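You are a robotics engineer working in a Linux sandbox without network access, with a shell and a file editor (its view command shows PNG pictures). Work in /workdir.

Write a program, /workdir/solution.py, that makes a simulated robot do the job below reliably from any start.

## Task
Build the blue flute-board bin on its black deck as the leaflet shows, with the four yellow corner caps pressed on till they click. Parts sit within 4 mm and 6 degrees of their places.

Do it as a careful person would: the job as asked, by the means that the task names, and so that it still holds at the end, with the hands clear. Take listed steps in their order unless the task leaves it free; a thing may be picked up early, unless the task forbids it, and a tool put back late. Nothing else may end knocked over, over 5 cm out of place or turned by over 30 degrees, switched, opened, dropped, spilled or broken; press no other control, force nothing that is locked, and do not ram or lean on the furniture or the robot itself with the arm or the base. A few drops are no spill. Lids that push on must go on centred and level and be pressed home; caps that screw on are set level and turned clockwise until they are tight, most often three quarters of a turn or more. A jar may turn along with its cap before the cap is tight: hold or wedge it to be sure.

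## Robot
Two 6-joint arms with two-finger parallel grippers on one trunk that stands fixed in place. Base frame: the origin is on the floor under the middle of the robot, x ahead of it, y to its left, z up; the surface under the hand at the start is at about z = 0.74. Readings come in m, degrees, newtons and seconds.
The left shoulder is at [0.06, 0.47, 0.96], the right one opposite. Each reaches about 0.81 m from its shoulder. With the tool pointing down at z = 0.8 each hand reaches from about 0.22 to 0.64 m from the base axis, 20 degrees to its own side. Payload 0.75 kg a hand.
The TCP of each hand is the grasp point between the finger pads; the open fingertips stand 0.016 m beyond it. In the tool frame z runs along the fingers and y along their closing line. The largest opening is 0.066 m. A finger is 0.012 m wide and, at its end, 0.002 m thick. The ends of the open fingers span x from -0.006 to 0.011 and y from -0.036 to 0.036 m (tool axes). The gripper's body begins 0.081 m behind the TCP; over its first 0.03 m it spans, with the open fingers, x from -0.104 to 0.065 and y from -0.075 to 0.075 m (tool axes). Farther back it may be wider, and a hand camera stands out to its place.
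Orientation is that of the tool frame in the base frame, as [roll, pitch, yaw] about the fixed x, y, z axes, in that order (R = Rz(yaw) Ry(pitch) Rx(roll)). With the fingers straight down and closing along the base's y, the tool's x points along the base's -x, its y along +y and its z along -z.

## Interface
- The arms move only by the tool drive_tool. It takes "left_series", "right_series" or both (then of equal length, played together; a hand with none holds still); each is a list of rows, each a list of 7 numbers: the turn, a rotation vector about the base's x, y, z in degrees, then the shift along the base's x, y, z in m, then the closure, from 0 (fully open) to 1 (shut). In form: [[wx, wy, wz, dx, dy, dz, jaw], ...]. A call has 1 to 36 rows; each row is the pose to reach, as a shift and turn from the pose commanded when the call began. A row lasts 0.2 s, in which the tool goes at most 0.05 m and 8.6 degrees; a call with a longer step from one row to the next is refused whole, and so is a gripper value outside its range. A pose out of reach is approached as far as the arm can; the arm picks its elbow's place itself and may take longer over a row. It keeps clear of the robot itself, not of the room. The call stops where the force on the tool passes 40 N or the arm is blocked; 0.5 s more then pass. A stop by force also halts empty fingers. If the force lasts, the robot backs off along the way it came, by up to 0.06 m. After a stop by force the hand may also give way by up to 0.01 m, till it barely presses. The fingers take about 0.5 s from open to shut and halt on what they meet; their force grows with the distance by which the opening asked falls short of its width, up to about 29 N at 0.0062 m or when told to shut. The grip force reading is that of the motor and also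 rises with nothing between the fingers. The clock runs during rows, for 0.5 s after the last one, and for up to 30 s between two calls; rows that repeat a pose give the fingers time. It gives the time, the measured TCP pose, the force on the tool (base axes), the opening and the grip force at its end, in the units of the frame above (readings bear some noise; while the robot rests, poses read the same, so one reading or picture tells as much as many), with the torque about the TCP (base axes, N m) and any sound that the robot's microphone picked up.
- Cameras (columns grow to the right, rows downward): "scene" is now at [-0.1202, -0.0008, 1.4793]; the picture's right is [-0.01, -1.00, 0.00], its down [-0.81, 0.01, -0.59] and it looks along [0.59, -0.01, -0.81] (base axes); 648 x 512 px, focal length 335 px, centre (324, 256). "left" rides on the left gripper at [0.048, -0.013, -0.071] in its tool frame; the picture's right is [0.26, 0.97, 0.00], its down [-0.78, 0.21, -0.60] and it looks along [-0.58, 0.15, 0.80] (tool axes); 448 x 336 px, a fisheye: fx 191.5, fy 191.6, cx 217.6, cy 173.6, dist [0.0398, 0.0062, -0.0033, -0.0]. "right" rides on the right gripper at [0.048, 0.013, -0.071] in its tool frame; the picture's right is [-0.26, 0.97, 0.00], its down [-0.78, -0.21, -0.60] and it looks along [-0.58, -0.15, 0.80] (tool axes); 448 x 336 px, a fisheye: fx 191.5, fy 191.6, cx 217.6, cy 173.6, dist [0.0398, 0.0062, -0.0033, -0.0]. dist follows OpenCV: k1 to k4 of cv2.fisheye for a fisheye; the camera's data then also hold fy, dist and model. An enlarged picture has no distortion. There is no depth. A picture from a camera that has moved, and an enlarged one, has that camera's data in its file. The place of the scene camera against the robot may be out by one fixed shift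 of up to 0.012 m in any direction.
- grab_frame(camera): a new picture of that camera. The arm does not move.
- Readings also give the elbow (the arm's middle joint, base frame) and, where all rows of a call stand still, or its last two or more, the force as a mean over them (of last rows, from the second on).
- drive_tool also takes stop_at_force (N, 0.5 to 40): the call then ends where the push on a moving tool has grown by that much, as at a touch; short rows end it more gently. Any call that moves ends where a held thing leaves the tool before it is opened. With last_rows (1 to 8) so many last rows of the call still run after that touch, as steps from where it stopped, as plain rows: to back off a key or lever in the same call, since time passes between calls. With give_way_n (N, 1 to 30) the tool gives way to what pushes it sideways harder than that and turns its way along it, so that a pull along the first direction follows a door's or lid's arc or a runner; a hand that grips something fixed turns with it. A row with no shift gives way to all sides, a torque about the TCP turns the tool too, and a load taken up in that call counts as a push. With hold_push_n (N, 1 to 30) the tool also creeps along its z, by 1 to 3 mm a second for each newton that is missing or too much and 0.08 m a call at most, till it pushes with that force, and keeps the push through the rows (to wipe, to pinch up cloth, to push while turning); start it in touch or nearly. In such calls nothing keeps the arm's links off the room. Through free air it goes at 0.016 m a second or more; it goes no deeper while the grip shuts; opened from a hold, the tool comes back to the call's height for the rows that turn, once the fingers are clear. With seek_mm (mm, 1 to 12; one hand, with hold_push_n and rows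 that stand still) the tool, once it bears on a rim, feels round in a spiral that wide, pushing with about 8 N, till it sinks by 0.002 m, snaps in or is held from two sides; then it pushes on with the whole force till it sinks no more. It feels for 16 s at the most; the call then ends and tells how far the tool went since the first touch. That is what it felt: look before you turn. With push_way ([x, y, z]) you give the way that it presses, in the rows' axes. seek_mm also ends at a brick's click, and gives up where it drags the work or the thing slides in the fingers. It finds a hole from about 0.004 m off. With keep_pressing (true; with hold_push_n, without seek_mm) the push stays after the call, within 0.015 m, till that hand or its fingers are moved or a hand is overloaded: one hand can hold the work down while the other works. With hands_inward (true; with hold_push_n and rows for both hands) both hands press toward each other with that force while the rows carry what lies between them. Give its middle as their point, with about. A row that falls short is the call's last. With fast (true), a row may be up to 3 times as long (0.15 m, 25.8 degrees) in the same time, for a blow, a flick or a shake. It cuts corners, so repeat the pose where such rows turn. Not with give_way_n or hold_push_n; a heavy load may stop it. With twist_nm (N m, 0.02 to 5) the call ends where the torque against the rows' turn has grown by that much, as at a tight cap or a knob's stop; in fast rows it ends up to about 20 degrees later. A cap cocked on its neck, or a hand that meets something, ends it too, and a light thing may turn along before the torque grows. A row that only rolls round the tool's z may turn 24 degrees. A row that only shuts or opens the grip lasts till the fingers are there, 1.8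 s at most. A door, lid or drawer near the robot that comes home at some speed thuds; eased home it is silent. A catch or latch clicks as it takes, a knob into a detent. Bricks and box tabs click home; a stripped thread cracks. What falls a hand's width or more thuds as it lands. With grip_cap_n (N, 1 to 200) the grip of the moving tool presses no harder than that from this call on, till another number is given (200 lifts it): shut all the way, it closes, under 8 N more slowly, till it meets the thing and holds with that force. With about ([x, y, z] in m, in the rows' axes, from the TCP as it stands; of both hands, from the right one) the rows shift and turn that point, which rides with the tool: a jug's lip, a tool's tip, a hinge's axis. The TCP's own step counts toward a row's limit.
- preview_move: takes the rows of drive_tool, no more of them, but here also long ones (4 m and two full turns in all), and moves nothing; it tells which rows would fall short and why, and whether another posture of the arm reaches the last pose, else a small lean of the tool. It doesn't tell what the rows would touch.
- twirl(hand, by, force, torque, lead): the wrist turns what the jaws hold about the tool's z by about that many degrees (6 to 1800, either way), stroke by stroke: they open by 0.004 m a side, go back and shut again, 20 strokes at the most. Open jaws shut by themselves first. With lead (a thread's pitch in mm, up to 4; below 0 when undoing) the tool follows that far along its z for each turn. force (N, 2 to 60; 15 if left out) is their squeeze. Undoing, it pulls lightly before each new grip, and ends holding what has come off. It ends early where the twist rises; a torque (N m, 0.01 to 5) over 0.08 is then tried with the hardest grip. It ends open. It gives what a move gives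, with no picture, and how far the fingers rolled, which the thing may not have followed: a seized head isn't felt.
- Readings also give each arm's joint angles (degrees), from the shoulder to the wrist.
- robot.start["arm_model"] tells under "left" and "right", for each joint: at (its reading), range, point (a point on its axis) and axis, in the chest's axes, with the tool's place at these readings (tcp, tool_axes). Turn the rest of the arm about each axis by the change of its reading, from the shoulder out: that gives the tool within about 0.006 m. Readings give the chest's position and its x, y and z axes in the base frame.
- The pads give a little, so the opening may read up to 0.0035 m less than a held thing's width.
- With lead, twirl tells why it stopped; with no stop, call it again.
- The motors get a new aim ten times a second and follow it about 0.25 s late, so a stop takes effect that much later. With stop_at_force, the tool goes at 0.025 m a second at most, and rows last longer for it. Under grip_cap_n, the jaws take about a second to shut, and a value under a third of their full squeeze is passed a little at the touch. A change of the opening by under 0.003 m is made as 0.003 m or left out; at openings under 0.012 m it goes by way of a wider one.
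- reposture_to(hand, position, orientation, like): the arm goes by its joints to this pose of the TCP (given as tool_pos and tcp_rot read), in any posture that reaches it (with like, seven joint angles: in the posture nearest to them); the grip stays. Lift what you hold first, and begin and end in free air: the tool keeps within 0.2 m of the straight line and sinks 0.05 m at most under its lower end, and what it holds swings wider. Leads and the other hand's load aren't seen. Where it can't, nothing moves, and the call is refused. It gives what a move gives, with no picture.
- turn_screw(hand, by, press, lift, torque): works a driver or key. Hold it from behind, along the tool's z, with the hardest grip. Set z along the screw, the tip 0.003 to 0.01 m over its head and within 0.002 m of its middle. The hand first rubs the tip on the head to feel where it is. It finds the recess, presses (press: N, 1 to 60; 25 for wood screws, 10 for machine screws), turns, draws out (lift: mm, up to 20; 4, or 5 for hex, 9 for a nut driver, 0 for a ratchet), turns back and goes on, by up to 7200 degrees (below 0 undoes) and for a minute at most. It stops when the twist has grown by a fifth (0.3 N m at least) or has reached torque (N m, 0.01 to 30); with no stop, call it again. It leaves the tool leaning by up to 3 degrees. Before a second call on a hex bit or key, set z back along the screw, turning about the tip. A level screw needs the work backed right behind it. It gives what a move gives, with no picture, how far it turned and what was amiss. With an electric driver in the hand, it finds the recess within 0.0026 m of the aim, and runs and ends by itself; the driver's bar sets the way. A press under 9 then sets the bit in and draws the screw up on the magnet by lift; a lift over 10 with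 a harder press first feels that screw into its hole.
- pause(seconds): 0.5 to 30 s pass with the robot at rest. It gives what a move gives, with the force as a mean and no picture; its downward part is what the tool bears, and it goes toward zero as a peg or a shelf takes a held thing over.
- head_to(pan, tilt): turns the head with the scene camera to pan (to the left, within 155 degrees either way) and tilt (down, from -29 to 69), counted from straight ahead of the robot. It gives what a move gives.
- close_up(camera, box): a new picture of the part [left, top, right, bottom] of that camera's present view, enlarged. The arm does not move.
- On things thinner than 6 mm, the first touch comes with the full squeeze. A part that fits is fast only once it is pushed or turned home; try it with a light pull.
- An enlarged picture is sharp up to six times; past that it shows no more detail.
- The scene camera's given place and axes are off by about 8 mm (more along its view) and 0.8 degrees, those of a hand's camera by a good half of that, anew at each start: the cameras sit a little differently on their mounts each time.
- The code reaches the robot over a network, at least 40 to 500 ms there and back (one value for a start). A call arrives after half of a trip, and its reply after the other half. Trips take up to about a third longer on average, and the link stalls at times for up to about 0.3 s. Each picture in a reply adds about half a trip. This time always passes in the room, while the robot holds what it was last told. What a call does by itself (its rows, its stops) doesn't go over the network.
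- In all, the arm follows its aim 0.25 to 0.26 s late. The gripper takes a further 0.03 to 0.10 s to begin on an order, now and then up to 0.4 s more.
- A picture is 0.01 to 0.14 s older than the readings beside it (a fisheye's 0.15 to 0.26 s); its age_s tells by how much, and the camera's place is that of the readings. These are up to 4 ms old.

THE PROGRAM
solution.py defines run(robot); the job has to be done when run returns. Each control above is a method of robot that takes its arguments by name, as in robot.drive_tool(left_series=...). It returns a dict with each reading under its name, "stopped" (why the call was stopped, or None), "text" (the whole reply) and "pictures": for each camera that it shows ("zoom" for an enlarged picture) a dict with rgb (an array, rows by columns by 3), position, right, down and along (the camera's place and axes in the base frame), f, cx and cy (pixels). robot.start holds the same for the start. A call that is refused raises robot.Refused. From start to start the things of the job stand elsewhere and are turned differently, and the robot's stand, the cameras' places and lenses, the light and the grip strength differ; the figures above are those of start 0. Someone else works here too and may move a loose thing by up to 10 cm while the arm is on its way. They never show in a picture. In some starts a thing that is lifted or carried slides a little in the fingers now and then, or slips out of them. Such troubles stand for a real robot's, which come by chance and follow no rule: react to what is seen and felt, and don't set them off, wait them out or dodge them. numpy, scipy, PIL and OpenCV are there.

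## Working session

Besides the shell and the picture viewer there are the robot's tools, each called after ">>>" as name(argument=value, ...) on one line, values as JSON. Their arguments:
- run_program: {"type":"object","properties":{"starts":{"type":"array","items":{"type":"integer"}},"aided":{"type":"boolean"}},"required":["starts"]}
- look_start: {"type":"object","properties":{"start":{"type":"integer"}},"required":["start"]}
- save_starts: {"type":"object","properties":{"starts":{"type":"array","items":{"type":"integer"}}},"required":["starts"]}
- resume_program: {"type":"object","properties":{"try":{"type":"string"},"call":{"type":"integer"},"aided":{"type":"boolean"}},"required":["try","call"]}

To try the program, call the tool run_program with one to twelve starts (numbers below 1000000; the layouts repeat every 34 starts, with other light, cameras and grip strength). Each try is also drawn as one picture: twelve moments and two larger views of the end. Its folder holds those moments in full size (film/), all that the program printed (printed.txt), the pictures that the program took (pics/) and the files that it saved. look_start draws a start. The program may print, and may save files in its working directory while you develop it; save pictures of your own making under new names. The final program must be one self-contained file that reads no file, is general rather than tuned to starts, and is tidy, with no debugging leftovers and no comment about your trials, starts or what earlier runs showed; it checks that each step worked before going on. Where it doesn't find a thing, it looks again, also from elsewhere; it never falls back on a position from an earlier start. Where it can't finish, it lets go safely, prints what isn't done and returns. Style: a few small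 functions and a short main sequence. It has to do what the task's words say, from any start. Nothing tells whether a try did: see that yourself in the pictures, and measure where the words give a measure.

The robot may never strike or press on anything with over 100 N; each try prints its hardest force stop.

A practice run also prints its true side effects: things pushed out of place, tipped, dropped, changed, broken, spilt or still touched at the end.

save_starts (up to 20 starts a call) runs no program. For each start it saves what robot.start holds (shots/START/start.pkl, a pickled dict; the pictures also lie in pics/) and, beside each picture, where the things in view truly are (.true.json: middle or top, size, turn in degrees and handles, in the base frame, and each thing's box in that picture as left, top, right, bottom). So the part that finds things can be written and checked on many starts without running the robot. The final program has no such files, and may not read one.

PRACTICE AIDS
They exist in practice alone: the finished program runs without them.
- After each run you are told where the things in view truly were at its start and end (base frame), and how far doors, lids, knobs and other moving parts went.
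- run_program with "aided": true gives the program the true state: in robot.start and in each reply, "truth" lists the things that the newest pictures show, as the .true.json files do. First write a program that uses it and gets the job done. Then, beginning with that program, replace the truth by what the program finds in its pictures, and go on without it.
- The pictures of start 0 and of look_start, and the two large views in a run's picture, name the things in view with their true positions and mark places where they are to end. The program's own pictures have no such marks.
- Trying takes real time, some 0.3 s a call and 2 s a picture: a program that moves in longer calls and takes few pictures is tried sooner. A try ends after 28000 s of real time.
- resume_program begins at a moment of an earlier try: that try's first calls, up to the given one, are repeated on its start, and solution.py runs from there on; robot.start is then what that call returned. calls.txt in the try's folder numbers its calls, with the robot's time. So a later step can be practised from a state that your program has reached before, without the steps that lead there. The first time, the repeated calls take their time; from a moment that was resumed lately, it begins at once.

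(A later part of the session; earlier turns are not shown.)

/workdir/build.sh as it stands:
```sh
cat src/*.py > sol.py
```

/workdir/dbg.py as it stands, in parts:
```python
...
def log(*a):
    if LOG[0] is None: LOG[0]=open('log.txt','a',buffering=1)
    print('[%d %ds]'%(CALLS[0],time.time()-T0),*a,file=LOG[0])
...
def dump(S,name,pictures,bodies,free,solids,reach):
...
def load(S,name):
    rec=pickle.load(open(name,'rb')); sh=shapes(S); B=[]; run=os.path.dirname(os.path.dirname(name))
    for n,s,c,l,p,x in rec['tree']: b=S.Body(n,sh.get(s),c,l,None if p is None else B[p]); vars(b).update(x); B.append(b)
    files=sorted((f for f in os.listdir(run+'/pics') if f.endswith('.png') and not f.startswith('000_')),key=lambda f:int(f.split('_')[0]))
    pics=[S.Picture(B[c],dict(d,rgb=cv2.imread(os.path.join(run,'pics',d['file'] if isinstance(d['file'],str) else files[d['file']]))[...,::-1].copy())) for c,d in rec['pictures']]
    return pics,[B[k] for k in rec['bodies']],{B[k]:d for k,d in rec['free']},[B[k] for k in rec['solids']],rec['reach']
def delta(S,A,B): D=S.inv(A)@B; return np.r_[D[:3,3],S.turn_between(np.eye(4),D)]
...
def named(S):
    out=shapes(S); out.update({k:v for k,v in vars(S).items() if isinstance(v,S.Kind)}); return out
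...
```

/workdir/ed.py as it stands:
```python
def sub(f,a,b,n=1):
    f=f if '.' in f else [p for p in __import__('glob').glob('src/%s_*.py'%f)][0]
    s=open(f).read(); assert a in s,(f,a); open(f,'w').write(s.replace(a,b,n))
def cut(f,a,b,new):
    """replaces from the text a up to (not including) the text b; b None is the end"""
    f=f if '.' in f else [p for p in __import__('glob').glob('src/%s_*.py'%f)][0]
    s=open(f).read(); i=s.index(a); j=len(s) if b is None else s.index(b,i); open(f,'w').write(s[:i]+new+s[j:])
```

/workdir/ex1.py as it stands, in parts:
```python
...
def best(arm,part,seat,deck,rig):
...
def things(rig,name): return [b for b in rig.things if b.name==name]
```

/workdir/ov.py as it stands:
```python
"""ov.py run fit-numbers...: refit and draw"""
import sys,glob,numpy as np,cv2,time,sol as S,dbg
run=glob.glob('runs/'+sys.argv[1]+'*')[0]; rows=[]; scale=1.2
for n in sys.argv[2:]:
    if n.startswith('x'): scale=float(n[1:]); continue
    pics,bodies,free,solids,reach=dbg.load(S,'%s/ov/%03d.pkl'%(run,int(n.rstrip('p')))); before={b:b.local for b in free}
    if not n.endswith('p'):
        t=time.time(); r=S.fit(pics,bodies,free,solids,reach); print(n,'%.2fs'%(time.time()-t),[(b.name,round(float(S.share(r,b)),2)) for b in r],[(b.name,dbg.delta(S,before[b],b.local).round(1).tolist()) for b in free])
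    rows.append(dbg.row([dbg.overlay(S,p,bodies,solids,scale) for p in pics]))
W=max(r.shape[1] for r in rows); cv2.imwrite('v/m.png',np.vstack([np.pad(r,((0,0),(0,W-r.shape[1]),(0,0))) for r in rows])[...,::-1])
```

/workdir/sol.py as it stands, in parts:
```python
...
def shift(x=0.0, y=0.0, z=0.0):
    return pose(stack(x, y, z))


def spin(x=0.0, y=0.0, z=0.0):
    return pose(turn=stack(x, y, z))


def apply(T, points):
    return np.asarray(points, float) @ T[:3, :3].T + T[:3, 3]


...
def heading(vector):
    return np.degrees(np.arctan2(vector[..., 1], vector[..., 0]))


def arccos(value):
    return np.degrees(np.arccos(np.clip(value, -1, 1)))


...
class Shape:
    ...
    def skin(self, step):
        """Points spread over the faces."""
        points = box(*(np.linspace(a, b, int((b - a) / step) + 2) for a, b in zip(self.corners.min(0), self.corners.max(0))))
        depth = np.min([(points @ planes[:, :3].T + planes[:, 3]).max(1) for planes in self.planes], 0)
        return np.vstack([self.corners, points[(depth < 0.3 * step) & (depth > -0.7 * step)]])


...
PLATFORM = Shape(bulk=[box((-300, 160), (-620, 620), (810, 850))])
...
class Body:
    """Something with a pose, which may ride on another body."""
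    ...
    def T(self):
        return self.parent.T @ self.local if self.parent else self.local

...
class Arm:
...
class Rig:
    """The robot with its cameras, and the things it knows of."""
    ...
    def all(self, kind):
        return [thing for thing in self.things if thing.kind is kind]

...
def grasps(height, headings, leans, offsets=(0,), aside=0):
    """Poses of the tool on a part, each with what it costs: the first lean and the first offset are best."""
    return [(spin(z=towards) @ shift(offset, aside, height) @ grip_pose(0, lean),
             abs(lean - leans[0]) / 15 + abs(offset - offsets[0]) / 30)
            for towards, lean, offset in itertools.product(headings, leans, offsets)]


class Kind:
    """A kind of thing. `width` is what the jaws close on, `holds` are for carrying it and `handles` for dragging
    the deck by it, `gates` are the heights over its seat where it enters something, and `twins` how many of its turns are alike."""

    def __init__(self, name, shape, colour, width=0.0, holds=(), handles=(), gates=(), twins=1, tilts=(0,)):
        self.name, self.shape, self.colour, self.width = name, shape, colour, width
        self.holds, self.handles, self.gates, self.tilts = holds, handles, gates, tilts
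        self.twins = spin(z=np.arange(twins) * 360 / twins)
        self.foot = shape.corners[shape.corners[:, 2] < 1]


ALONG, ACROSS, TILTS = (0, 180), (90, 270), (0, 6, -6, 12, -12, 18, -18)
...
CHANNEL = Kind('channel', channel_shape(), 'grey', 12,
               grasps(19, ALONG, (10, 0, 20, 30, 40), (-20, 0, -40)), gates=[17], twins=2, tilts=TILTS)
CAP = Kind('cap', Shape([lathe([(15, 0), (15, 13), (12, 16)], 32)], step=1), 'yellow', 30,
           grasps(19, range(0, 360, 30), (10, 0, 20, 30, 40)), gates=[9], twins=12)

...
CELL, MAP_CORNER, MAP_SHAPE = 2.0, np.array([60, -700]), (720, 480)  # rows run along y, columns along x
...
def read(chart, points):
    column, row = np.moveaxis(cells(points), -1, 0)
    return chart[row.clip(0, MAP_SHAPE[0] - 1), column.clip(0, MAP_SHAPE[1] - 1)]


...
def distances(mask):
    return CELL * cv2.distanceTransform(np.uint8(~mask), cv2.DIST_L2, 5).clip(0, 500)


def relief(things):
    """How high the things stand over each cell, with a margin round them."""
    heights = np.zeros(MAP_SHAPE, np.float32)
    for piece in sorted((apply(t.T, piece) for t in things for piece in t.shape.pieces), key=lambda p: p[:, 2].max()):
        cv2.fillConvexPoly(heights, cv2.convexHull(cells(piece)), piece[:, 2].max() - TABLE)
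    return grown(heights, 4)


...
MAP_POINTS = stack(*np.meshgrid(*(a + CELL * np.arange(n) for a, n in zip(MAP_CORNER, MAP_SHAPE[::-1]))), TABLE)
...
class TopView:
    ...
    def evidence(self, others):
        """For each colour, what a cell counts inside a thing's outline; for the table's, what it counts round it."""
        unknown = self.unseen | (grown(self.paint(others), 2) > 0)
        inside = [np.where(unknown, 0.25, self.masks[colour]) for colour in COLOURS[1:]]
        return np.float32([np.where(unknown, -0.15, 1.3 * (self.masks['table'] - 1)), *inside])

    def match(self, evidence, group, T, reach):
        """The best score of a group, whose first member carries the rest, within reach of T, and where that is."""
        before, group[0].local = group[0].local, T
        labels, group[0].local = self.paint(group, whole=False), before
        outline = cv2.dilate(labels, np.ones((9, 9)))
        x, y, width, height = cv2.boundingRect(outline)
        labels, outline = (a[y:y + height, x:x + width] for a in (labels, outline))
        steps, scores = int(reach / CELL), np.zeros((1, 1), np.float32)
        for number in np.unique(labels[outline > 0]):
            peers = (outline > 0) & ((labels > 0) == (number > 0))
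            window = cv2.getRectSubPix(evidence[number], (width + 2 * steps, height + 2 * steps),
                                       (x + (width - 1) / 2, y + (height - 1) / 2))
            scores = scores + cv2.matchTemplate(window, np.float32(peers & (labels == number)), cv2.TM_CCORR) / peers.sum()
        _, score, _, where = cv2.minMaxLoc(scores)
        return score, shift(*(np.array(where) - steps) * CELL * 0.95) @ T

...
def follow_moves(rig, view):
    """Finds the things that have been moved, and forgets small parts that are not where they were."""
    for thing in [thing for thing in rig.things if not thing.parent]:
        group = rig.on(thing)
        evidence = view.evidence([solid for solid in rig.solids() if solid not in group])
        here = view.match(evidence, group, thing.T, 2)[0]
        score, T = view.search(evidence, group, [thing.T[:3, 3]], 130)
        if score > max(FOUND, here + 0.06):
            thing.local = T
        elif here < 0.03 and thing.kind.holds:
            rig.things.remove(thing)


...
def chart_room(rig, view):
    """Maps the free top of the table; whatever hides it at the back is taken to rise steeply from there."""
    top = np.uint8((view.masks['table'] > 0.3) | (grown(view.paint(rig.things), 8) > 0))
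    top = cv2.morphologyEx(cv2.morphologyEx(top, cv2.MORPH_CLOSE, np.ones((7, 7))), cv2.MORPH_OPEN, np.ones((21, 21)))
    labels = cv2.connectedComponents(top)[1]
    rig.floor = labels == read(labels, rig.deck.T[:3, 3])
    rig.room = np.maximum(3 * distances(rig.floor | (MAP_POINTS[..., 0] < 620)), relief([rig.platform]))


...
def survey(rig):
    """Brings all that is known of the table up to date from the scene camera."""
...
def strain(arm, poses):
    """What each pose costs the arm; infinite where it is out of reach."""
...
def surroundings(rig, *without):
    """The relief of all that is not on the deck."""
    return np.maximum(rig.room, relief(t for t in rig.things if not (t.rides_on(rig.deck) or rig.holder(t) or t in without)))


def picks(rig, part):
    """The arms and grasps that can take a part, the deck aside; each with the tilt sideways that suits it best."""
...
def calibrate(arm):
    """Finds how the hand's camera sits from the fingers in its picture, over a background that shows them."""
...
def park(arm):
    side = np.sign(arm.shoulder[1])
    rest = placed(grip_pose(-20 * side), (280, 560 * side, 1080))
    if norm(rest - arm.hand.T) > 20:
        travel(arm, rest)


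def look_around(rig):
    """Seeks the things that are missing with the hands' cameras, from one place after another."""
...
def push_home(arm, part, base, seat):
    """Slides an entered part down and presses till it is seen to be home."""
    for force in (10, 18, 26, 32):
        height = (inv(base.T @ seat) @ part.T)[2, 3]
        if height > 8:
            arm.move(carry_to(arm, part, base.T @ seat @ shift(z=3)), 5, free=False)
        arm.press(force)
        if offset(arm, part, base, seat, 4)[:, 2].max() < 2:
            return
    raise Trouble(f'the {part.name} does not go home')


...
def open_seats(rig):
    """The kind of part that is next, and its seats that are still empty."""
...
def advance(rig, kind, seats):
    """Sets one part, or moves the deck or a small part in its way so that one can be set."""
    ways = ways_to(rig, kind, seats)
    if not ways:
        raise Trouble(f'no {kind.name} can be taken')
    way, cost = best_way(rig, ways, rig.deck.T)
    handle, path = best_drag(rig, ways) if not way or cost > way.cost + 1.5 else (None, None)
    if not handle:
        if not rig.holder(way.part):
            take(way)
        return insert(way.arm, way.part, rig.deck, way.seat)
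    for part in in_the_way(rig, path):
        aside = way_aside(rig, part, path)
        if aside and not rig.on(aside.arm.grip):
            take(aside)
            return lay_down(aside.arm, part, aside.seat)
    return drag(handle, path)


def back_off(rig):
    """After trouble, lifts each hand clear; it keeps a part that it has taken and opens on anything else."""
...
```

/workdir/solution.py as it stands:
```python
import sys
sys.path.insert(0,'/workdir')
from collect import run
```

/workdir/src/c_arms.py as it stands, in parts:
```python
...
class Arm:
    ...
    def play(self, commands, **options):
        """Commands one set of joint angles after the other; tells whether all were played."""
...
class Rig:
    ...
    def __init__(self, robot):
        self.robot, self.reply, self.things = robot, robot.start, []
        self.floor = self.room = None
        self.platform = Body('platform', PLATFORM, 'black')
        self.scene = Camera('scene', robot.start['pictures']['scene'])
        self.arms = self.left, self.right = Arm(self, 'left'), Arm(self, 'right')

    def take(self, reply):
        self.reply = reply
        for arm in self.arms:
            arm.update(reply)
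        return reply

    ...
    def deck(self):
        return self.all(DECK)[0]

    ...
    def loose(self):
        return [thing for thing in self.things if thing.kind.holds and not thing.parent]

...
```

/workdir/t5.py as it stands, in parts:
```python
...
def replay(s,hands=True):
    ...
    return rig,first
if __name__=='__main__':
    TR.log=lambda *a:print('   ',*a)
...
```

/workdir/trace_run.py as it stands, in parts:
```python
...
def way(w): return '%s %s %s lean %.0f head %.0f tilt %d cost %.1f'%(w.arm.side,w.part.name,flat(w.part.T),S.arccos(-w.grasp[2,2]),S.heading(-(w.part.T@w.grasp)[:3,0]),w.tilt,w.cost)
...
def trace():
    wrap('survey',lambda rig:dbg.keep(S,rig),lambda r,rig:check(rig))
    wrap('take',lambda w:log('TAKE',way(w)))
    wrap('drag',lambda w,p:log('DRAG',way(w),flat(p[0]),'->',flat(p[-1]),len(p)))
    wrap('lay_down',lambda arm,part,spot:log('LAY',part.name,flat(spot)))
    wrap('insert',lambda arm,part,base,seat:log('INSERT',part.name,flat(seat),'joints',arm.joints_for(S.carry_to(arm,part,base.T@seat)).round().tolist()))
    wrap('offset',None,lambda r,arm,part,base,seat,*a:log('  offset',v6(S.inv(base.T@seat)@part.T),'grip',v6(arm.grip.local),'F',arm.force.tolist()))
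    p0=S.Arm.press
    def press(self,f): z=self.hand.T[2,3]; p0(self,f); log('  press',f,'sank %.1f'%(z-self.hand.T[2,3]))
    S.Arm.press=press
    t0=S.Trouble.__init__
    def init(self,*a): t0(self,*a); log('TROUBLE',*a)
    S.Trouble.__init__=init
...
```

```bash
cd /workdir; python - <<'E'
from ed import *
sub('f',"np.where(unknown, -0.15, 1.3 * (self.masks['table'] - 1))","np.where(unknown, -0.15, self.masks['table'] - 1)")
cut('f',"        steps, scores = int(reach","        _, score, _, where",'''        steps, scores, inside = int(reach / CELL), np.zeros((1, 1), np.float32), np.count_nonzero(labels)
        ring = np.count_nonzero(outline) - inside
        for number in np.unique(labels[outline > 0]):
            weight = 1 / inside if number else np.clip(1 / inside, 0.5 / ring, 1.4 / ring)
            window = cv2.getRectSubPix(evidence[number], (width + 2 * steps, height + 2 * steps),
                                       (x + (width - 1) / 2, y + (height - 1) / 2))
            scores = scores + weight * cv2.matchTemplate(window, np.float32((outline > 0) & (labels == number)), cv2.TM_CCORR)
''')
sub('f','''"""Finds the things that have been moved, and forgets small parts that are not where they were."""''','''"""Finds the things that have been moved."""''')
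sub('f','''        elif here < 0.03 and thing.kind.holds:
            rig.things.remove(thing)
''','')
E
sh build.sh; python t5.py 0 1 3 5 6 8 > v/a.txt & python t5.py 9 12 16 17 18 19 > v/b.txt; wait; cat v/a.txt v/b.txt | sed 's/margins [^]]*]//' | tr -d '\n' | sed 's/\([0-9]* [0-9]*s \)/\n\1/g'
```

```text
0 12s []  ra0.77 de0.94 st0.79 ca0.84 ca0.80 ca0.80 ca0.42 ch0.81 ch0.75      DIFFERS ['cap(230,-82,13) e[5.0, -1.0, -0.0] a-0 tilt0']      false ['ca0.22', 'ch0.58']
1 13s ['cap']  ra0.79 de0.93 st0.83 ca0.83 ca0.80 ca0.80 ca0.22 ch0.79 ch0.71 ca0.22 ca0.51      false ['ca0.23', 'ch0.35']
3 13s []  ra0.78 de0.93 st0.82 ca0.85 ca0.82 ca0.80 ca0.79 ch0.77 ch0.69      false ['ca0.22', 'ch0.40']
5 13s []  ra0.74 de0.94 st0.82 ca0.85 ca0.81 ca0.82 ca0.82 ch0.75 ch0.79      false ['ca0.22', 'ch0.25']
6 13s ['cap']  ra0.62 de0.81 st0.82 ca0.85 ca0.80 ca0.80 ca0.23 ch0.80 ch0.61 ca0.23 ca0.75      DIFFERS ['channel(285,-16,-2) e[9.0, -0.0, -0.0] a-0 tilt0']      false ['ca0.22', 'ch0.21']
8 12s []  ra0.76 de0.94 st0.84 ca0.84 ca0.81 ca0.82 ca0.83 ch0.77 ch0.77      false ['ca0.22', 'ch0.36']
9 12s []  ra0.76 de0.92 st0.84 ca0.83 ca0.80 ca0.80 ca0.76 ch0.77 ch0.66      false ['ca0.21', 'ch0.15']
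12 15s []  ra0.77 de0.90 st0.79 ca0.84 ca0.83 ca0.80 ca0.82 ch0.78 ch0.78      false ['ca0.23', 'ch0.31']
16 15s []  ra0.79 de0.91 st0.76 ca0.84 ca0.81 ca0.82 ca0.64 ch0.78 ch0.76      false ['ca0.22', 'ch0.29']
17 12s []  ra0.78 de0.92 st0.80 ca0.85 ca0.84 ca0.84 ca0.47 ch0.82 ch0.60      false ['ca0.22', 'ch0.21']
18 17s ['cap']  ra0.68 de0.85 st0.72 ca0.84 ca0.80 ca0.83 ca0.36 ch0.80 ch0.78 ca0.36 ca0.23 ca0.00 ca0.40 ca0.41      DIFFERS ['cap(658,-166,-176) e[4.0, -1.0, 0.0] a-0 tilt0']      false ['ca0.22', 'ch0.50']
19 15s []  ra0.79 de0.91 st0.78 ca0.85 ca0.82 ca0.82 ca0.79 ch0.74 ch0.64      false ['ca0.22', 'ch0.24']
```

```bash
cd /workdir; cat > t3.py <<'E'
"""kinematic dry run of the planner from the recorded surveys"""
from t5 import *
def cached(s):
    f=f'v/rig{s}.pkl'; names=dbg.named(S); ids={id(v):k for k,v in names.items()}
    class Pk(pickle.Pickler):
        def persistent_id(s,o): return ids.get(id(o))
    class Un(pickle.Unpickler):
        def persistent_load(s,k): return names[k]
    if not os.path.exists(f):
        rig,_=replay(s); del rig.picture; rig.robot=None; rig.shown=None; Pk(open(f,'wb')).dump(rig)
    rig=Un(open(f,'rb')).load()
    for arm in rig.arms: arm.error=np.eye(4) if os.environ.get('NOERR') else arm.error
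    return rig
def dry(s,verbose=False):
    rig=cached(s); out=[]; lean=lambda w:round(float(arccos(-w.grasp[2,2])))
    def take(w): out.append('%s%s%d%s'%(w.arm.side[0].upper(),w.part.name[:2],lean(w),'t%d'%w.tilt if w.tilt else ''))
    def insert(arm,part,base,seat): part.parent,part.local=base,seat
    def lay(arm,part,spot): part.local=spot; out[-1]+='>aside'
    def drag(w,path): rig.deck.local=path[-1]; out.append('[%s%s]'%(w.arm.side[0].upper(),w.part.name[:2]))
    S.take,S.insert,S.lay_down,S.drag=take,insert,lay,drag; t=time.time()
    try:
        for _ in range(45):
            kind,seats=open_seats(rig)
            if not seats: break
            advance(rig,kind,seats)
        else: out.append('LOOP')
    except Trouble as e: out.append('TROUBLE '+str(e)+str([p.T[:2,3].round().tolist() for p in rig.all(kind) if p.parent is not rig.deck]))
    print(s,'%.0fs'%(time.time()-t),'n=%d'%len(out),' '.join(out),flush=True); return rig
if __name__=='__main__':
    for s in map(int,sys.argv[1:]): dry(s)
E
rm -f v/rig*.pkl; python t3.py 0 1 3 5 6 8 > v/a.txt & python t3.py 9 12 16 17 18 19 > v/b.txt; wait; cat v/a.txt v/b.txt
```

```text
0 20s n=20 Rpo10 Rpo30 [Lpo] Rpo30 [Lpo] Rpo45 Llo10 Llo10 Lsh10 Lsh10 Ldi10 [Llo] Rch10 Rch10 Rca10 Rca20 [Lsh] Lca20 [Lsh] Lca20
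1 9s n=18 Rpo20 Rpo20 [Lpo] Rpo10 Rpo10 Llo10 Llo20 Lsh10 Lsh20 Ldi10 Rch10 [Lsh] Rch10 Rca10 Lca0 Rca10 [Rlo] Rca10
3 16s n=19 Rpo10 Rpo30 [Lpo] Rpo10 Rpo10 Llo10 [Llo] Llo10 Lsh10 [Lsh] Lsh10 Ldi10 Rch10 Rch20 Lca10 Rca10 Lca10 [Rlo] Rca10
5 25s n=21 Rpo30 Rpo60 [Lde] Rpo30 [Lpo] Rpo70 Llo10t-6 Llo20t-18 Lsh10 Lsh20 Ldi10 [Llo] Rch20 [Lsh] Rch20 Rca10 [Llo] Lca20 [Llo] Rca10 TROUBLE no cap can be taken[[659.0, 140.0]]
6 8s n=18 Rpo10 Rpo10 [Lpo] Rpo10 Rpo10 Llo10 Llo10 Lsh10 Lsh10 Ldi10 Lch10 [Lsh] Rch10 Rca10 Rca20 [Llo] Rca10 TROUBLE no cap can be taken[[214.0, -325.0]]
8 24s n=21 Rpo20 Rpo30 [Lpo] Rpo10 [Lpo] Rpo10 Llo10 Llo10 Lsh10 Lsh10 Ldi10 [Llo] Rch20 [Lsh] Rch10 Rca20 [Lsh] Rca20 [Llo] Lca10 TROUBLE no cap can be taken[[720.0, -273.0]]
9 21s n=20 Rpo10 Rpo30 [Rpo] Rpo20 [Lde] Rpo20 [Lpo] Llo10 Llo10 Lsh10 [Llo] Lsh10 Ldi10 Rch20 [Lsh] Rch10 Rca10 [Rsh] Rca10 TROUBLE no cap can be taken[[693.0, -179.0], [699.0, -290.0]]
12 33s n=23 Rpo30 [Lde] Rpo45 [Lpo] Rpo30 [Lpo] Rpo30 Llo10 [Lpo] Llo10 Lsh10 [Lsh] Lsh10 Ldi20 [Llo] Rch20 [Lsh] Rch10 Lca10 Rca10 Lca20 [Rlo] Rca20
16 15s n=21 Rpo30 [Lpo] Rpo30 [Lpo] Rpo30 Rpo30 Llo10 [Lpo] Llo10 Lsh10 Lsh10 Ldi10 [Lsh] Lch10 [Lsh] Rch10 Rca10 Rca20 [Llo] Lca20 TROUBLE no cap can be taken[[646.0, 149.0]]
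17 7s n=13 Lpo20 Rpo30 [Lpo] Rpo30 [Lpo] Rpo30 Llo10 Llo10 Lsh10 Lsh10 Ldi10 Lch10 TROUBLE no channel can be taken[[612.0, -101.0]]
18 8s n=20 Rpo20 [Lpo] Rpo10 Rpo20 [Lpo] Rpo30 Llo10 Llo10 Lsh10 [Lsh] Lsh10 Ldi10 Rch20 [Lsh] Rch10 Rca10 Rca20 [Llo] Rca10 TROUBLE no cap can be taken[[680.0, -173.0]]
19 17s n=20 Rpo30 [Lpo] Rpo30 Rpo30 [Lpo] Rpo30 Llo10 Llo10 Lsh10 [Lpo] Lsh10 Ldi10 [Llo] Rch20 Rch20 Rca10 Rca20 Lca20 [Lsh] Rca20
```

```bash
cd /workdir; cat > t7.py <<'E'
from t3 import *
for s,xy in [(5,(659,140)),(6,(214,-325)),(8,(720,-273)),(9,(693,-179)),(9,(699,-290)),(16,(646,149)),(17,(612,-101)),(18,(680,-173))]:
    rig=cached(s); rig.things=[t for t in rig.things if not t.parent]
    part=min(rig.loose(),key=lambda t:norm(t.T[:2,3]-xy)); rig.things=[t for t in rig.things if t is part or not t.kind.holds]; kind=part.kind; H=surroundings(rig,part)
    print(s,xy,'z %.1f'%part.T[2,3],'floor ends x=%d'%max(x for x in range(300,1000,2) if read(rig.floor,np.array([x,xy[1]]))),'picks',len(picks(rig,part)),'err',[dbg.delta(S,np.eye(4),a.error).round(0).tolist() for a in rig.arms if abs(a.error-np.eye(4)).max()>0])
    finger = FINGER_SKIN + [0, kind.width / 2 + 10, 0]; P=np.vstack([finger, finger * [1, -1, 1], GRIPPER_SKIN]); best=[]
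    for arm in rig.arms:
        for g,c in kind.holds:
            for t in kind.tilts:
                T=part.T@g@spin(x=t); st=strain(arm,T[None])[0]
                if np.isfinite(st):
                    Q=apply(T,P); d=Q[:,2]-TABLE-read(H,Q); k=d.argmin()
                    best.append((-d[k],'%s lean %d head %d strain %.1f: %.0f at tool %s world %s room %.0f'%(arm.side,round(arccos(-g[2,2])),heading(-T[:3,0]),st,d[k],P[k].round(),Q[k].round(),read(rig.room,Q[k]))))
    for b in sorted(best)[:2]: print('   ',b[1])
E
python t7.py
```

```text
5 (659, 140) z 740.0 floor ends x=770 picks 0 err [[0.0, 0.0, 0.0, -0.0, 0.0, -0.0], [0.0, 0.0, 0.0, 0.0, -0.0, 0.0]]
    left lean 40 head -66 strain 1.4: -0 at tool [10. 25. 16.] world [683. 148. 740.] room 0
    left lean 40 head -36 strain 0.8: -0 at tool [10. 25. 16.] world [676. 159. 740.] room 0
6 (214, -325) z 740.0 floor ends x=818 picks 0 err [[-0.0, -0.0, 0.0, 0.0, 0.0, 0.0], [-5.0, -9.0, 1.0, -1.0, -0.0, 1.0]]
    right lean 10 head 158 strain 2.3: -21 at tool [-39.  68. -64.] world [ 164. -378.  829.] room 110
    right lean 0 head 8 strain 0.9: -25 at tool [ 50.  10. -66.] world [ 163. -322.  825.] room 110
8 (720, -273) z 740.0 floor ends x=856 picks 0 err [[-0.0, -0.0, 0.0, 0.0, 0.0, -0.0], [-0.0, 0.0, 0.0, -0.0, -0.0, -0.0]]
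    right lean 40 head -8 strain 0.8: -0 at tool [ 10. -25.  16.] world [ 719. -298.  740.] room 0
    right lean 40 head 21 strain 0.8: -0 at tool [ 10. -25.  16.] world [ 732. -296.  740.] room 0
9 (693, -179) z 740.0 floor ends x=752 picks 0 err [[0.0, 0.0, 0.0, -0.0, -0.0, -0.0], [-0.0, -0.0, -0.0, -0.0, -0.0, -0.0]]
    right lean 40 head 40 strain 1.0: -0 at tool [ 10. -25.  16.] world [ 711. -196.  740.] room 0
    right lean 40 head 10 strain 1.0: -0 at tool [ 10. -25.  16.] world [ 700. -203.  740.] room 0
9 (699, -290) z 740.0 floor ends x=810 picks 0 err [[0.0, 0.0, 0.0, -0.0, -0.0, -0.0], [-0.0, -0.0, -0.0, -0.0, -0.0, -0.0]]
    right lean 40 head 48 strain 0.2: -0 at tool [ 10. -25.  16.] world [ 720. -305.  740.] room 0
    right lean 40 head -11 strain 0.3: -0 at tool [10. 25. 16.] world [ 707. -266.  740.] room 0
16 (646, 149) z 740.0 floor ends x=740 picks 0 err [[-0.0, -0.0, -0.0, 0.0, -0.0, 0.0], [0.0, 0.0, 0.0, -0.0, -0.0, 0.0]]
    left lean 40 head -55 strain 0.3: -0 at tool [10. 25. 16.] world [668. 161. 740.] room 0
    left lean 40 head 4 strain 0.2: -0 at tool [10. 25. 16.] world [646. 174. 740.] room 0
17 (612, -101) z 740.0 floor ends x=696 picks 0 err [[-0.0, 0.0, 0.0, -0.0, -0.0, -0.0], [-0.0, 0.0, -0.0, -0.0, -0.0, -0.0]]
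    right lean 40 head 97 strain 2.0: -1 at tool [10. 16. 16.] world [ 603. -139.  739.] room 0
    right lean 0 head 97 strain 1.6: -2 at tool [ 7. 18. 16.] world [ 606. -150.  738.] room 0
18 (680, -173) z 740.0 floor ends x=752 picks 0 err [[14.0, 4.0, 1.0, 2.0, 1.0, -1.0], [13.0, -16.0, 1.0, -1.0, -1.0, 3.0]]
    right lean 40 head 71 strain 1.4: -0 at tool [10. 25. 16.] world [ 657. -163.  740.] room 0
    right lean 30 head 11 strain 1.0: -0 at tool [10. 25. 16.] world [ 674. -149.  740.] room 0
```

```bash
cd /workdir; python - <<'E'
from ed import *
sub('a',"(depth < 0.3 * step) & (depth > -0.7 * step)","(depth < 0.5) & (depth > -step)")
sub('d','''class Kind:''','''def pinches(headings, leans, offsets=(0,)):
    """Grasps of a low part between the very ends of the fingers."""
    return [(shift(z=3 * abs(grasp[2, 0])) @ grasp @ shift(-2.5, 0, -10), cost)
            for grasp, cost in grasps(9, headings, leans, offsets)]


class Kind:''')
sub('d',"grasps(19, ALONG, (10, 0, 20, 30, 40), (-20, 0, -40))","pinches(ALONG, (10, 0, 20, 30, 40, -15), (-10, 10, -35))")
sub('d',"grasps(19, range(0, 360, 30), (10, 0, 20, 30, 40))","pinches(range(0, 360, 30), (10, 0, 20, 30, 40, 48, -12, -25))")
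sub('f','''    rig.room = np.maximum(3 * distances(rig.floor | (MAP_POINTS[..., 0] < 620)), relief([rig.platform]))''','''    front = MAP_POINTS[0, int(np.median(rig.floor[200:-200].argmax(1))), 0]
    platform = Body('platform', PLATFORM, local=shift(np.clip(0.85 * (front - 209), -25, 25)))
    rig.room = np.maximum(3 * distances(rig.floor | (MAP_POINTS[..., 0] < 620)), relief([platform]))''')
sub('f','''"""Maps the free top of the table; whatever hides it at the back is taken to rise steeply from there."""''','''"""Maps the free top of the table. The robot's platform hides it in front; what does so at the back rises steeply."""''')
sub('c',"        self.platform = Body('platform', PLATFORM, 'black')\n","")
E
sh build.sh; rm -f v/rig*.pkl; python t3.py 5 6 8 9 > v/a.txt & python t3.py 16 17 18 1 > v/b.txt; wait; cat v/a.txt v/b.txt | sed 's/Rpo.*Ldi[0-9]*//'
```

```text
5 19s n=18  Rch40 Lch40t-6 Rca20 Lca48 Rca48 [Llo] Lca40
6 6s n=17  Lch10 Rch30t-6 Lca10 Rca10 Rca10 [Lsh] Rca25
8 14s n=18  Rch30 Lch40 Rca10 Lca10 Rca40 [Llo] Rca40
9 18s n=20  Rch20 [Lsh] Rch10 Rca10 Rca30 Rca40 Lca40
16 16s n=21  Lch40 [Lsh] Lch15 Lca20 Lca20 [Llo] Lca30 [Lsh] Rca10
17 11s n=19 Lpo20  Lch10 [Lsh] Rch40t6 Rca20 Lca30 Lca40 [Llo] Rca10
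18 7s n=19  Rch20 Rch30 Rca10 Rca10 [Lsh] Rca10 Rca30
1 7s n=17  Rch10 [Lsh] Rch10 Rca10 Lca0 Rca30 Rca40
```

```bash
cd /workdir; python - <<'E'
from ed import *
sub('c',"self.floor = self.room = None","self.floor, self.room, self.clicks = None, None, 0")
sub('c',"        self.reply = reply\n","        self.reply, self.clicks = reply, self.clicks + ('click' in reply['text'])\n")
sub('h','''    for force in (10, 18, 26, 32):''','''    clicks = arm.rig.clicks
    for force in (10, 18, 26, 32):''')
sub('h',"[:, 2].max() < 2:","[:, 2].max() < 2 and (part.kind is not CAP or arm.rig.clicks > clicks):")
sub('i',"cost > way.cost + 1.5","cost > min(way.cost for way in ways) + 1.5")
sub('i','''    if not ways:
''','''    if not ways:
        look_around(rig)
''')
cut('i','def run',None,'''def take_stock(rig):
    first = rig.floor is None
    for arm in rig.arms:
        park(arm)
    survey(rig)
    if first:
        look_around(rig)
    return open_seats(rig)


def run(robot):
    rig, troubles = Rig(robot), []
    for arm in rig.arms:
        calibrate(arm)
    for _ in range(70):
        try:
            kind, seats = take_stock(rig)
            if not seats:
                return print('The bin is built.')
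            advance(rig, kind, seats)
        except Trouble as trouble:
            troubles.append(str(trouble))
            back_off(rig)
            if len(troubles) > 2:
                break
    print('Not finished:', troubles)
''')
sub('trace_run.py',"log('  press',f,'sank %.1f'%(z-self.hand.T[2,3]))","log('  press',f,'sank %.1f'%(z-self.hand.T[2,3]),'F',F[-2],'opening %.1f'%self.opening)")
sub('trace_run.py',"    p0=S.Arm.press\n","    p0=S.Arm.press; F=[]; y0=S.Arm.play\n    def play(self,*a,**k): r=y0(self,*a,**k); F.append(self.force.tolist()); return r\n    S.Arm.play=play\n")
E
sh build.sh; printf "import sys\nsys.path.insert(0,'/workdir')\nfrom trace_run import run\n" > solution.py; python -c "import sol"
```

```text
(no output)
```

>>> run_program(starts=[1,2], aided=true)

```text
start 1: the program ran to its end; ended at 316 s after 349 calls; force stops 0; side effects: fb post0 is still touched; picture: runs/019_start1/film.png
truly, at the start (base frame, m): bin deck middle [0.426, 0.118, 0.754], turned -37.0 degrees; grooved corner post middle [0.437, -0.184, 0.806], turned -107.0 degrees; grooved corner post middle [0.421, -0.236, 0.806], turned -17.0 degrees; grooved corner post middle [0.406, -0.289, 0.806], turned -107.0 degrees; grooved corner post middle [0.39, -0.342, 0.806], turned -17.0 degrees; long bin wall middle [0.389, 0.394, 0.791], turned -71.0 degrees; edge channel middle [0.301, -0.326, 0.748], turned 86.0 degrees; long bin wall middle [0.436, 0.411, 0.791], turned -71.0 degrees; edge channel middle [0.437, -0.442, 0.748], turned -162.0 degrees; short bin wall middle [0.248, 0.344, 0.793], turned -71.0 degrees; short bin wall middle [0.295, 0.361, 0.793], turned -71.0 degrees; short bin wall middle [0.342, 0.377, 0.793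], turned -71.0 degrees; corner cap middle [0.245, 0.177, 0.748], turned -55.0 degrees; corner cap middle [0.209, -0.139, 0.748], turned -96.0 degrees; corner cap middle [0.313, -0.164, 0.748], turned 68.0 degrees; corner cap middle [0.53, -0.125, 0.748], turned -136.0 degrees
truly, at the end (base frame, m): bin deck middle [0.429, 0.125, 0.754], turned -34.0 degrees; grooved corner post middle [0.311, 0.129, 0.829], turned -33.0 degrees; grooved corner post middle [0.472, 0.01, 0.806], turned 56.0 degrees; grooved corner post middle [0.406, -0.289, 0.806], turned -107.0 degrees; long bin wall middle [0.389, 0.394, 0.791], turned -71.0 degrees; edge channel middle [0.301, -0.326, 0.748], turned 86.0 degrees; long bin wall middle [0.436, 0.411, 0.791], turned -71.0 degrees; edge channel middle [0.437, -0.442, 0.748], turned -162.0 degrees; short bin wall middle [0.248, 0.344, 0.793], turned -71.0 degrees; short bin wall middle [0.295, 0.361, 0.793], turned -71.0 degrees; short bin wall middle [0.342, 0.377, 0.793], turned -71.0 degrees; corner cap middle [0.245, 0.177, 0.748], turned -55.0 degrees; corner cap middle [0.209, -0.139, 0.748], turned -96.0 degrees; corner cap middle [0.313, -0.164, 0.748], turned 68.0 degrees; corner cap middle [0.53, -0.125, 0.748], turned -136.0 degrees; wall rack middle [0.342, 0.377, 0.751], turned -71.0 degrees
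Not finished: ['the post does not enter its seat', 'the post does not go home', 'the post does not enter its seat']

start 2: the program ran to its end; ended at 735 s after 824 calls; force stops 0; side effects: fb edge1 is still touched; picture: runs/019_start2/film.png
truly, at the start (base frame, m): bin deck middle [0.449, 0.019, 0.754], turned 85.0 degrees; grooved corner post middle [0.48, -0.224, 0.806], turned -119.0 degrees; grooved corner post middle [0.454, -0.272, 0.806], turned -29.0 degrees; grooved corner post middle [0.427, -0.32, 0.806], turned -119.0 degrees; grooved corner post middle [0.4, -0.368, 0.806], turned -29.0 degrees; long bin wall middle [0.485, 0.31, 0.791], turned -58.0 degrees; edge channel middle [0.621, -0.188, 0.748], turned -91.0 degrees; long bin wall middle [0.527, 0.337, 0.791], turned -58.0 degrees; edge channel middle [0.241, -0.347, 0.748], turned 97.0 degrees; short bin wall middle [0.358, 0.23, 0.793], turned -58.0 degrees; short bin wall middle [0.401, 0.256, 0.793], turned -58.0 degrees; short bin wall middle [0.443, 0.283, 0.793], turned -58.0 degrees; corner cap middle [0.548, -0.147, 0.748], turned -173.0 degrees; corner cap middle [0.225, -0.071, 0.748], turned -163.0 degrees; corner cap middle [0.289, -0.131, 0.748], turned 161.0 degrees; corner cap middle [0.37, -0.141, 0.748], turned -24.0 degrees
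truly, at the end (base frame, m): bin deck middle [0.387, 0.034, 0.754], turned -155.0 degrees; grooved corner post middle [0.267, 0.055, 0.806], turned -65.0 degrees; grooved corner post middle [0.448, 0.139, 0.806], turned -155.0 degrees; grooved corner post middle [0.324, -0.072, 0.807], turned 25.0 degrees; grooved corner post middle [0.507, 0.012, 0.806], turned 115.0 degrees; long bin wall middle [0.357, 0.097, 0.811], turned 25.0 degrees; edge channel middle [0.414, -0.031, 0.85], turned -155.0 degrees; long bin wall middle [0.416, -0.03, 0.811], turned 25.0 degrees; edge channel middle [0.304, -0.551, 1.059], turned 15.0 degrees; short bin wall middle [0.386, 0.035, 0.791], turned -65.0 degrees; short bin wall middle [0.477, 0.076, 0.813], turned -65.0 degrees; short bin wall middle [0.295, -0.008, 0.813], turned -66.0 degrees; corner cap middle [0.548, -0.147, 0.748], turned -173.0 degrees; corner cap middle [0.225, -0.071, 0.748], turned -163.0 degrees; corner cap middle [0.289, -0.131, 0.748], turned 161.0 degrees; corner cap middle [0.37, -0.141, 0.748], turned -24.0 degrees
Not finished: ['the channel is not where it was', 'no channel can be taken', 'no channel can be taken']
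```

```bash
cd /workdir; cat > lg.sh <<'E'
#!/bin/sh
# lg.sh run from to [f]: log lines between calls; f keeps the fits
awk -F'[][ ]' -v a=$2 -v b=$3 '$2>=a && $2<=b' runs/$1*/log.txt | { [ -n "$4" ] && cat || grep -v 'fit#'; } | sed 's/^\[\([0-9]*\) [0-9]*s\] */\1 /; s/, / /g' | cut -c1-${W:-170}
E
chmod +x lg.sh; ./lg.sh 019_start1 95 260; echo; ./lg.sh 019_start2 570 830
```

```text
107 INSERT post (100,70,180) joints [71.0 69.0 29.0 -7.0 64.0 12.0]
114 offset [-5.8 -2.4 53.7 -1.6 0.1 1.8] grip [1.1 -0.1 -1.3 -0.1 -1.1 -0.2] F [-3.2 -13.2 -0.6]
119 offset [-1.1 -1.7 24.8 -0.4 0.1 -0.3] grip [0.9 -0.1 -0.9 -0.2 -0.7 -0.1] F [-5.0 -16.8 -1.0]
124 offset [0.7 1.3 26.4 -0.3 0.2 -0.1] grip [0.8 -0.1 -0.8 -0.2 -0.7 -0.2] F [0.6 0.5 3.1]
129 offset [-1.9 0.1 27.7 0.2 -0.2 0.0] grip [0.8 -0.1 -0.8 -0.2 -0.7 -0.2] F [2.4 5.3 3.9]
134 offset [0.8 0.2 32.1 2.3 -0.6 -3.2] grip [4.3 1.5 -6.3 1.6 -2.9 2.4] F [2.3 5.3 4.3]
139 offset [-0.6 -1.9 24.9 -0.7 -0.4 0.2] grip [4.2 1.4 -5.9 1.6 -2.8 2.4] F [1.5 4.4 4.7]
144 offset [1.4 1.6 26.2 -0.3 -0.2 0.1] grip [3.9 1.3 -5.7 1.7 -2.3 2.5] F [8.0 19.6 11.9]
149 offset [1.5 0.4 28.2 0.2 0.2 0.0] grip [3.8 1.3 -5.6 1.7 -2.2 2.5] F [9.6 25.9 -0.7]
153 offset [1.4 3.5 25.4 -0.8 -0.6 0.0] grip [2.9 1.2 -4.9 2.4 0.3 2.2] F [7.3 17.5 15.2]
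158 offset [-1.1 1.8 30.2 0.2 0.1 0.2] grip [2.9 1.2 -4.9 2.4 0.3 2.1] F [-0.5 -1.8 3.9]
162 offset [-1.8 5.8 25.0 1.1 0.2 0.2] grip [2.9 1.2 -4.9 2.4 0.3 2.0] F [4.0 10.7 12.7]
167 offset [-0.8 -0.1 26.5 -0.1 0.1 -0.1] grip [2.9 1.3 -5.0 2.3 0.3 1.8] F [3.0 7.1 2.8]
171 offset [-1.3 4.0 25.2 -0.2 0.0 0.5] grip [2.6 1.2 -4.9 2.4 1.8 1.5] F [4.6 12.6 12.5]
176 offset [-0.5 1.8 30.5 0.2 0.1 0.1] grip [2.6 1.3 -5.0 2.4 1.9 1.4] F [2.2 5.5 4.0]
180 offset [-0.5 4.4 24.8 -0.0 -0.1 0.5] grip [2.3 1.2 -5.0 2.5 3.5 1.2] F [4.5 13.6 13.5]
180 TROUBLE the post does not enter its seat
183 SURVEY
187 DIFFERS ['post(279,-570,-69) e[-4.0 15.0 3.0] a-2 tilt27']
187 INSERT post (100,70,180) joints [70.0 63.0 43.0 -7.0 49.0 12.0]
193 offset [-1.5 0.6 57.3 0.2 0.2 0.5] grip [2.5 1.4 -5.3 2.5 3.4 1.1] F [2.1 5.4 4.5]
198 offset [0.3 0.6 26.9 -0.3 0.2 -0.5] grip [2.3 1.2 -5.0 2.4 3.5 1.4] F [1.1 6.1 4.9]
202 offset [-0.3 -1.1 20.9 -1.2 0.4 -0.2] grip [1.7 1.1 -4.4 2.4 5.3 1.5] F [4.0 10.1 9.9]
207 offset [-1.7 1.9 25.9 -0.3 -0.0 -0.8] grip [1.8 1.0 -4.2 2.4 5.4 1.6] F [2.6 4.7 3.8]
212 offset [1.1 -0.3 25.6 -0.1 -0.0 -0.3] grip [1.8 0.9 -3.9 2.3 5.4 1.7] F [1.1 4.5 4.2]
217 offset [-1.1 -0.0 26.5 -0.1 0.1 0.2] grip [1.7 1.0 -4.4 2.4 5.5 1.6] F [2.3 4.6 4.5]
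221 offset [-0.3 -0.6 22.1 -0.0 0.5 0.4] grip [1.6 1.0 -4.9 2.3 6.2 1.8] F [1.6 7.6 9.5]
226 offset [-1.6 0.3 26.0 -0.9 -0.1 -0.2] grip [1.0 1.0 -4.3 2.2 7.3 1.8] F [2.3 5.1 3.1]
231 offset [0.4 0.5 26.3 0.2 -0.1 0.1] grip [1.3 1.0 -4.6 2.2 7.0 1.9] F [1.9 5.5 4.3]
235 offset [-0.0 6.0 24.3 1.1 0.1 0.1] grip [1.3 1.0 -4.5 2.2 7.1 1.7] F [-0.2 -0.4 10.5]
240 offset [1.1 -1.1 27.0 -0.1 -0.3 -0.3] grip [1.2 1.0 -4.6 2.2 7.3 1.8] F [-0.2 -3.3 2.9]
244 offset [-0.3 -1.3 17.6 0.1 0.2 -0.5] grip [1.2 1.0 -4.4 2.3 7.4 1.7] F [2.2 5.9 8.0]
247 press 10 sank 5.3 F [3.7 10.7 10.9] opening 19.2
250 offset [-0.5 -2.1 2.8 -1.2 0.2 -1.6] grip [0.8 1.0 -3.5 2.2 8.2 1.8] F [-5.8 -17.7 -1.8]
252 press 18 sank 1.4 F [0.6 1.8 18.9] opening 19.2
255 offset [-0.3 -1.0 2.6 0.9 -0.2 -1.5] grip [1.4 1.2 -4.8 2.4 5.6 1.5] F [-4.4 -14.7 -2.3]
257 press 26 sank -3.7 F [7.6 24.4 27.2] opening 19.2
260 offset [-0.3 -1.0 6.0 1.0 -0.3 -1.3] grip [1.2 1.1 -4.4 2.4 5.5 1.4] F [-5.6 -16.5 -1.6]

573 INSERT short wall (-100,0,90) joints [-44.0 57.0 49.0 1.0 65.0 27.0]
579 offset [-5.4 -0.1 126.1 -1.0 -0.3 -3.7] grip [-0.0 0.1 -0.0 -0.6 0.1 -0.2] F [-16.0 16.3 -6.6]
584 offset [0.3 -0.6 93.2 -0.2 -0.3 0.6] grip [0.1 0.2 0.5 -0.4 0.1 -0.1] F [18.3 -17.5 2.2]
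589 offset [0.1 0.2 95.6 0.1 -0.0 0.0] grip [-0.1 0.0 -0.3 -0.3 0.1 -0.2] F [17.7 -17.7 3.3]
593 offset [1.5 -0.3 79.2 -0.4 -0.6 0.1] grip [-0.1 0.0 -0.4 -0.3 -0.1 -0.2] F [4.3 -3.4 4.9]
596 press 10 sank 3.2 F [0.6 -0.5 10.5] opening 2.8
599 offset [0.2 0.4 -0.7 0.1 -0.4 0.4] grip [-0.4 0.1 -0.1 -0.5 -1.0 0.2] F [-0.1 -0.2 -0.5]
606 SURVEY
609 TAKE left divider (367,228,-58) lean 10 head -58 tilt 0 cost 0.2
631 INSERT divider (0,0,90) joints [-54.0 51.0 64.0 2.0 54.0 16.0]
637 offset [-3.8 -1.4 148.3 -1.1 -0.3 -3.4] grip [0.3 -0.9 -0.5 -0.4 0.4 -0.1] F [-10.8 16.3 -4.9]
642 offset [-0.5 0.0 112.3 -0.3 -0.0 0.6] grip [0.4 -0.9 -0.4 -0.2 0.5 -0.1] F [2.1 -3.8 5.3]
646 offset [0.0 1.1 98.7 0.3 0.0 0.1] grip [0.4 -0.9 -0.6 -0.1 0.5 -0.1] F [2.6 -3.1 4.5]
651 offset [0.2 2.6 26.2 0.2 -0.1 1.3] grip [0.5 -0.9 -0.5 0.0 0.4 -0.1] F [2.4 -3.8 4.5]
656 offset [0.3 1.2 25.9 -0.2 -0.0 -0.2] grip [0.5 -0.8 -0.4 0.1 0.3 -0.0] F [1.9 -3.1 4.1]
661 offset [0.3 0.1 26.0 0.2 -0.1 0.0] grip [0.5 -0.9 -0.5 0.1 0.4 -0.0] F [2.0 -1.7 4.3]
665 offset [-1.2 -0.2 10.6 0.3 0.4 -0.0] grip [0.5 -0.9 -0.3 -0.4 0.3 0.3] F [-2.0 3.9 3.9]
668 press 10 sank 3.4 F [-4.8 8.1 9.9] opening 2.8
671 offset [-1.1 -0.4 0.2 -0.0 -0.2 -0.1] grip [0.5 -1.0 -0.4 -0.7 -0.4 0.3] F [2.2 -3.2 -2.1]
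679 SURVEY
682 TAKE right channel (631,-188,89) lean 30 head 89 tilt 0 cost 2.5
710 INSERT channel (0,70,180) joints [55.0 42.0 77.0 -20.0 38.0 47.0]
716 offset [2.6 3.4 65.1 0.9 0.1 0.8] grip [0.6 0.2 -0.3 0.0 0.0 0.2] F [10.1 13.5 -1.1]
721 offset [-0.8 0.8 20.3 0.1 0.2 0.4] grip [0.3 0.2 -0.1 0.1 0.1 0.2] F [0.9 3.1 4.3]
726 offset [-1.0 0.5 19.9 -0.3 0.1 -0.1] grip [0.1 0.2 -0.1 0.1 -0.0 0.3] F [1.8 2.0 3.7]
731 offset [1.4 0.3 21.4 0.0 -0.1 0.1] grip [0.3 0.2 0.0 0.2 0.2 0.3] F [2.4 2.8 4.5]
736 offset [-0.4 -0.5 20.5 -0.0 0.1 0.3] grip [0.2 0.2 0.0 0.2 0.2 0.3] F [-1.3 0.1 3.1]
740 offset [3.2 0.5 10.2 0.4 -4.7 -0.1] grip [0.8 0.4 -0.2 0.4 -4.3 0.5] F [2.0 2.3 5.5]
745 offset [1.4 -1.8 21.9 -0.2 -1.0 -0.5] grip [0.9 0.3 0.1 0.5 -5.0 0.5] F [0.9 3.3 3.5]
750 offset [-0.1 -1.3 21.0 -0.3 0.2 -0.4] grip [1.0 0.3 0.0 0.5 -5.0 0.5] F [2.8 2.6 4.5]
755 offset [1.1 0.7 21.3 0.0 0.3 -0.0] grip [0.9 0.3 0.0 0.5 -5.0 0.5] F [1.2 2.3 3.9]
759 offset [2.8 0.7 10.9 0.7 -4.3 0.3] grip [1.3 0.4 -0.1 0.2 -8.8 0.6] F [2.9 3.6 5.9]
764 offset [2.1 -2.5 20.8 -0.5 -0.8 -0.2] grip [1.1 0.3 0.3 0.5 -9.3 0.5] F [3.5 3.5 3.7]
769 offset [0.5 -0.0 21.1 -0.0 -0.0 0.1] grip [1.0 0.3 0.2 0.5 -9.3 0.5] F [2.0 2.1 4.6]
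773 offset [-0.3 -0.6 6.0 0.0 0.1 0.0] grip [0.8 0.3 0.5 0.5 -9.2 0.5] F [2.3 2.9 3.4]
775 press 10 sank 4.9 F [5.6 7.7 11.8] opening 11.2
778 offset [-3.3 -2.3 1.7 -0.6 0.1 -0.1] grip [0.8 0.3 0.2 0.4 -10.0 0.6] F [-2.7 -3.7 -2.6]
785 SURVEY
788 TAKE right channel (251,-348,98) lean 30 head 98 tilt -12 cost 7.0
813 TROUBLE the channel is not where it was
816 SURVEY
819 DIFFERS ['channel(303,-550,16) e[-5.0 -9.0 -6.0] a-9 tilt31']
819 TROUBLE no channel can be taken
820 SURVEY
823 DIFFERS ['channel(304,-551,15) e[-5.0 -9.0 -7.0] a-8 tilt30']
823 TROUBLE no channel can be taken
```

```bash
cd /workdir; W=230 ./lg.sh 019_start1 129 153 f | grep fit; W=230 ./lg.sh 019_start2 800 813 f | grep fit
```

```text
129 fit#038 0.2s po=0.70 de=0.79 po=0.83 | 
134 fit#039 0.2s po=0.60 de=0.83 po=0.82 | 
134 fit#040 0.2s po=0.59 de=0.83 po=0.82 | 
134 fit#041 0.3s po=0.63 de=0.84 po=0.79 | grip[3.4 1.7 -5.5 1.8 -2.3 2.6]
139 fit#042 0.2s po=0.63 de=0.80 po=0.77 | hand[-0.1 0.8 -0.5 0.3 0.1 -0.1]
144 fit#043 0.2s po=0.68 de=0.82 po=0.74 | 
149 fit#044 0.2s po=0.68 de=0.82 po=0.76 | 
153 fit#045 0.2s po=0.68 de=0.83 po=0.78 | grip[-0.9 -0.1 0.8 0.7 2.4 -0.4]
800 fit#208 0.2s ch=0.90 st=0.57 ca=0.00 ca=0.15 | hand[-5.0 0.6 0.2 -0.7 0.2 -0.8]
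807 fit#209 0.1s ch=0.84 st=0.60 ca=0.00 ca=0.47 | hand[1.7 1.0 -2.9 -0.1 -0.2 -0.1] cap[0.7 -0.8 -0.0 0.0 -0.0 -0.0]
813 fit#210 0.1s ch=0.08 | hand[0.3 1.3 1.0 -0.2 0.1 -0.1] grip[-0.0 0.1 1.1 -0.1 2.3 -0.2]
813 fit#211 0.1s ch=0.09 | hand[0.3 1.5 1.2 -0.4 0.4 -0.5] grip[0.3 -0.1 3.6 -0.3 1.5 -0.7]
813 fit#212 0.1s ch=0.20 | hand[0.9 1.3 -1.2 -3.4 2.3 -2.1] grip[0.4 -0.5 -3.6 -1.3 12.3 -1.3]
```

```bash
cd /workdir; python ov.py 019_start1 39 41 x0.8 >/dev/null; cp v/m.png v/m1.png; python ov.py 019_start2 210 x0.8 > /dev/null; python -c "
import cv2,numpy as np
a,b=cv2.imread('v/m1.png'),cv2.imread('v/m.png'); cv2.imwrite('v/m.png',np.vstack([a,b]))"
```

```text
(no output)
```

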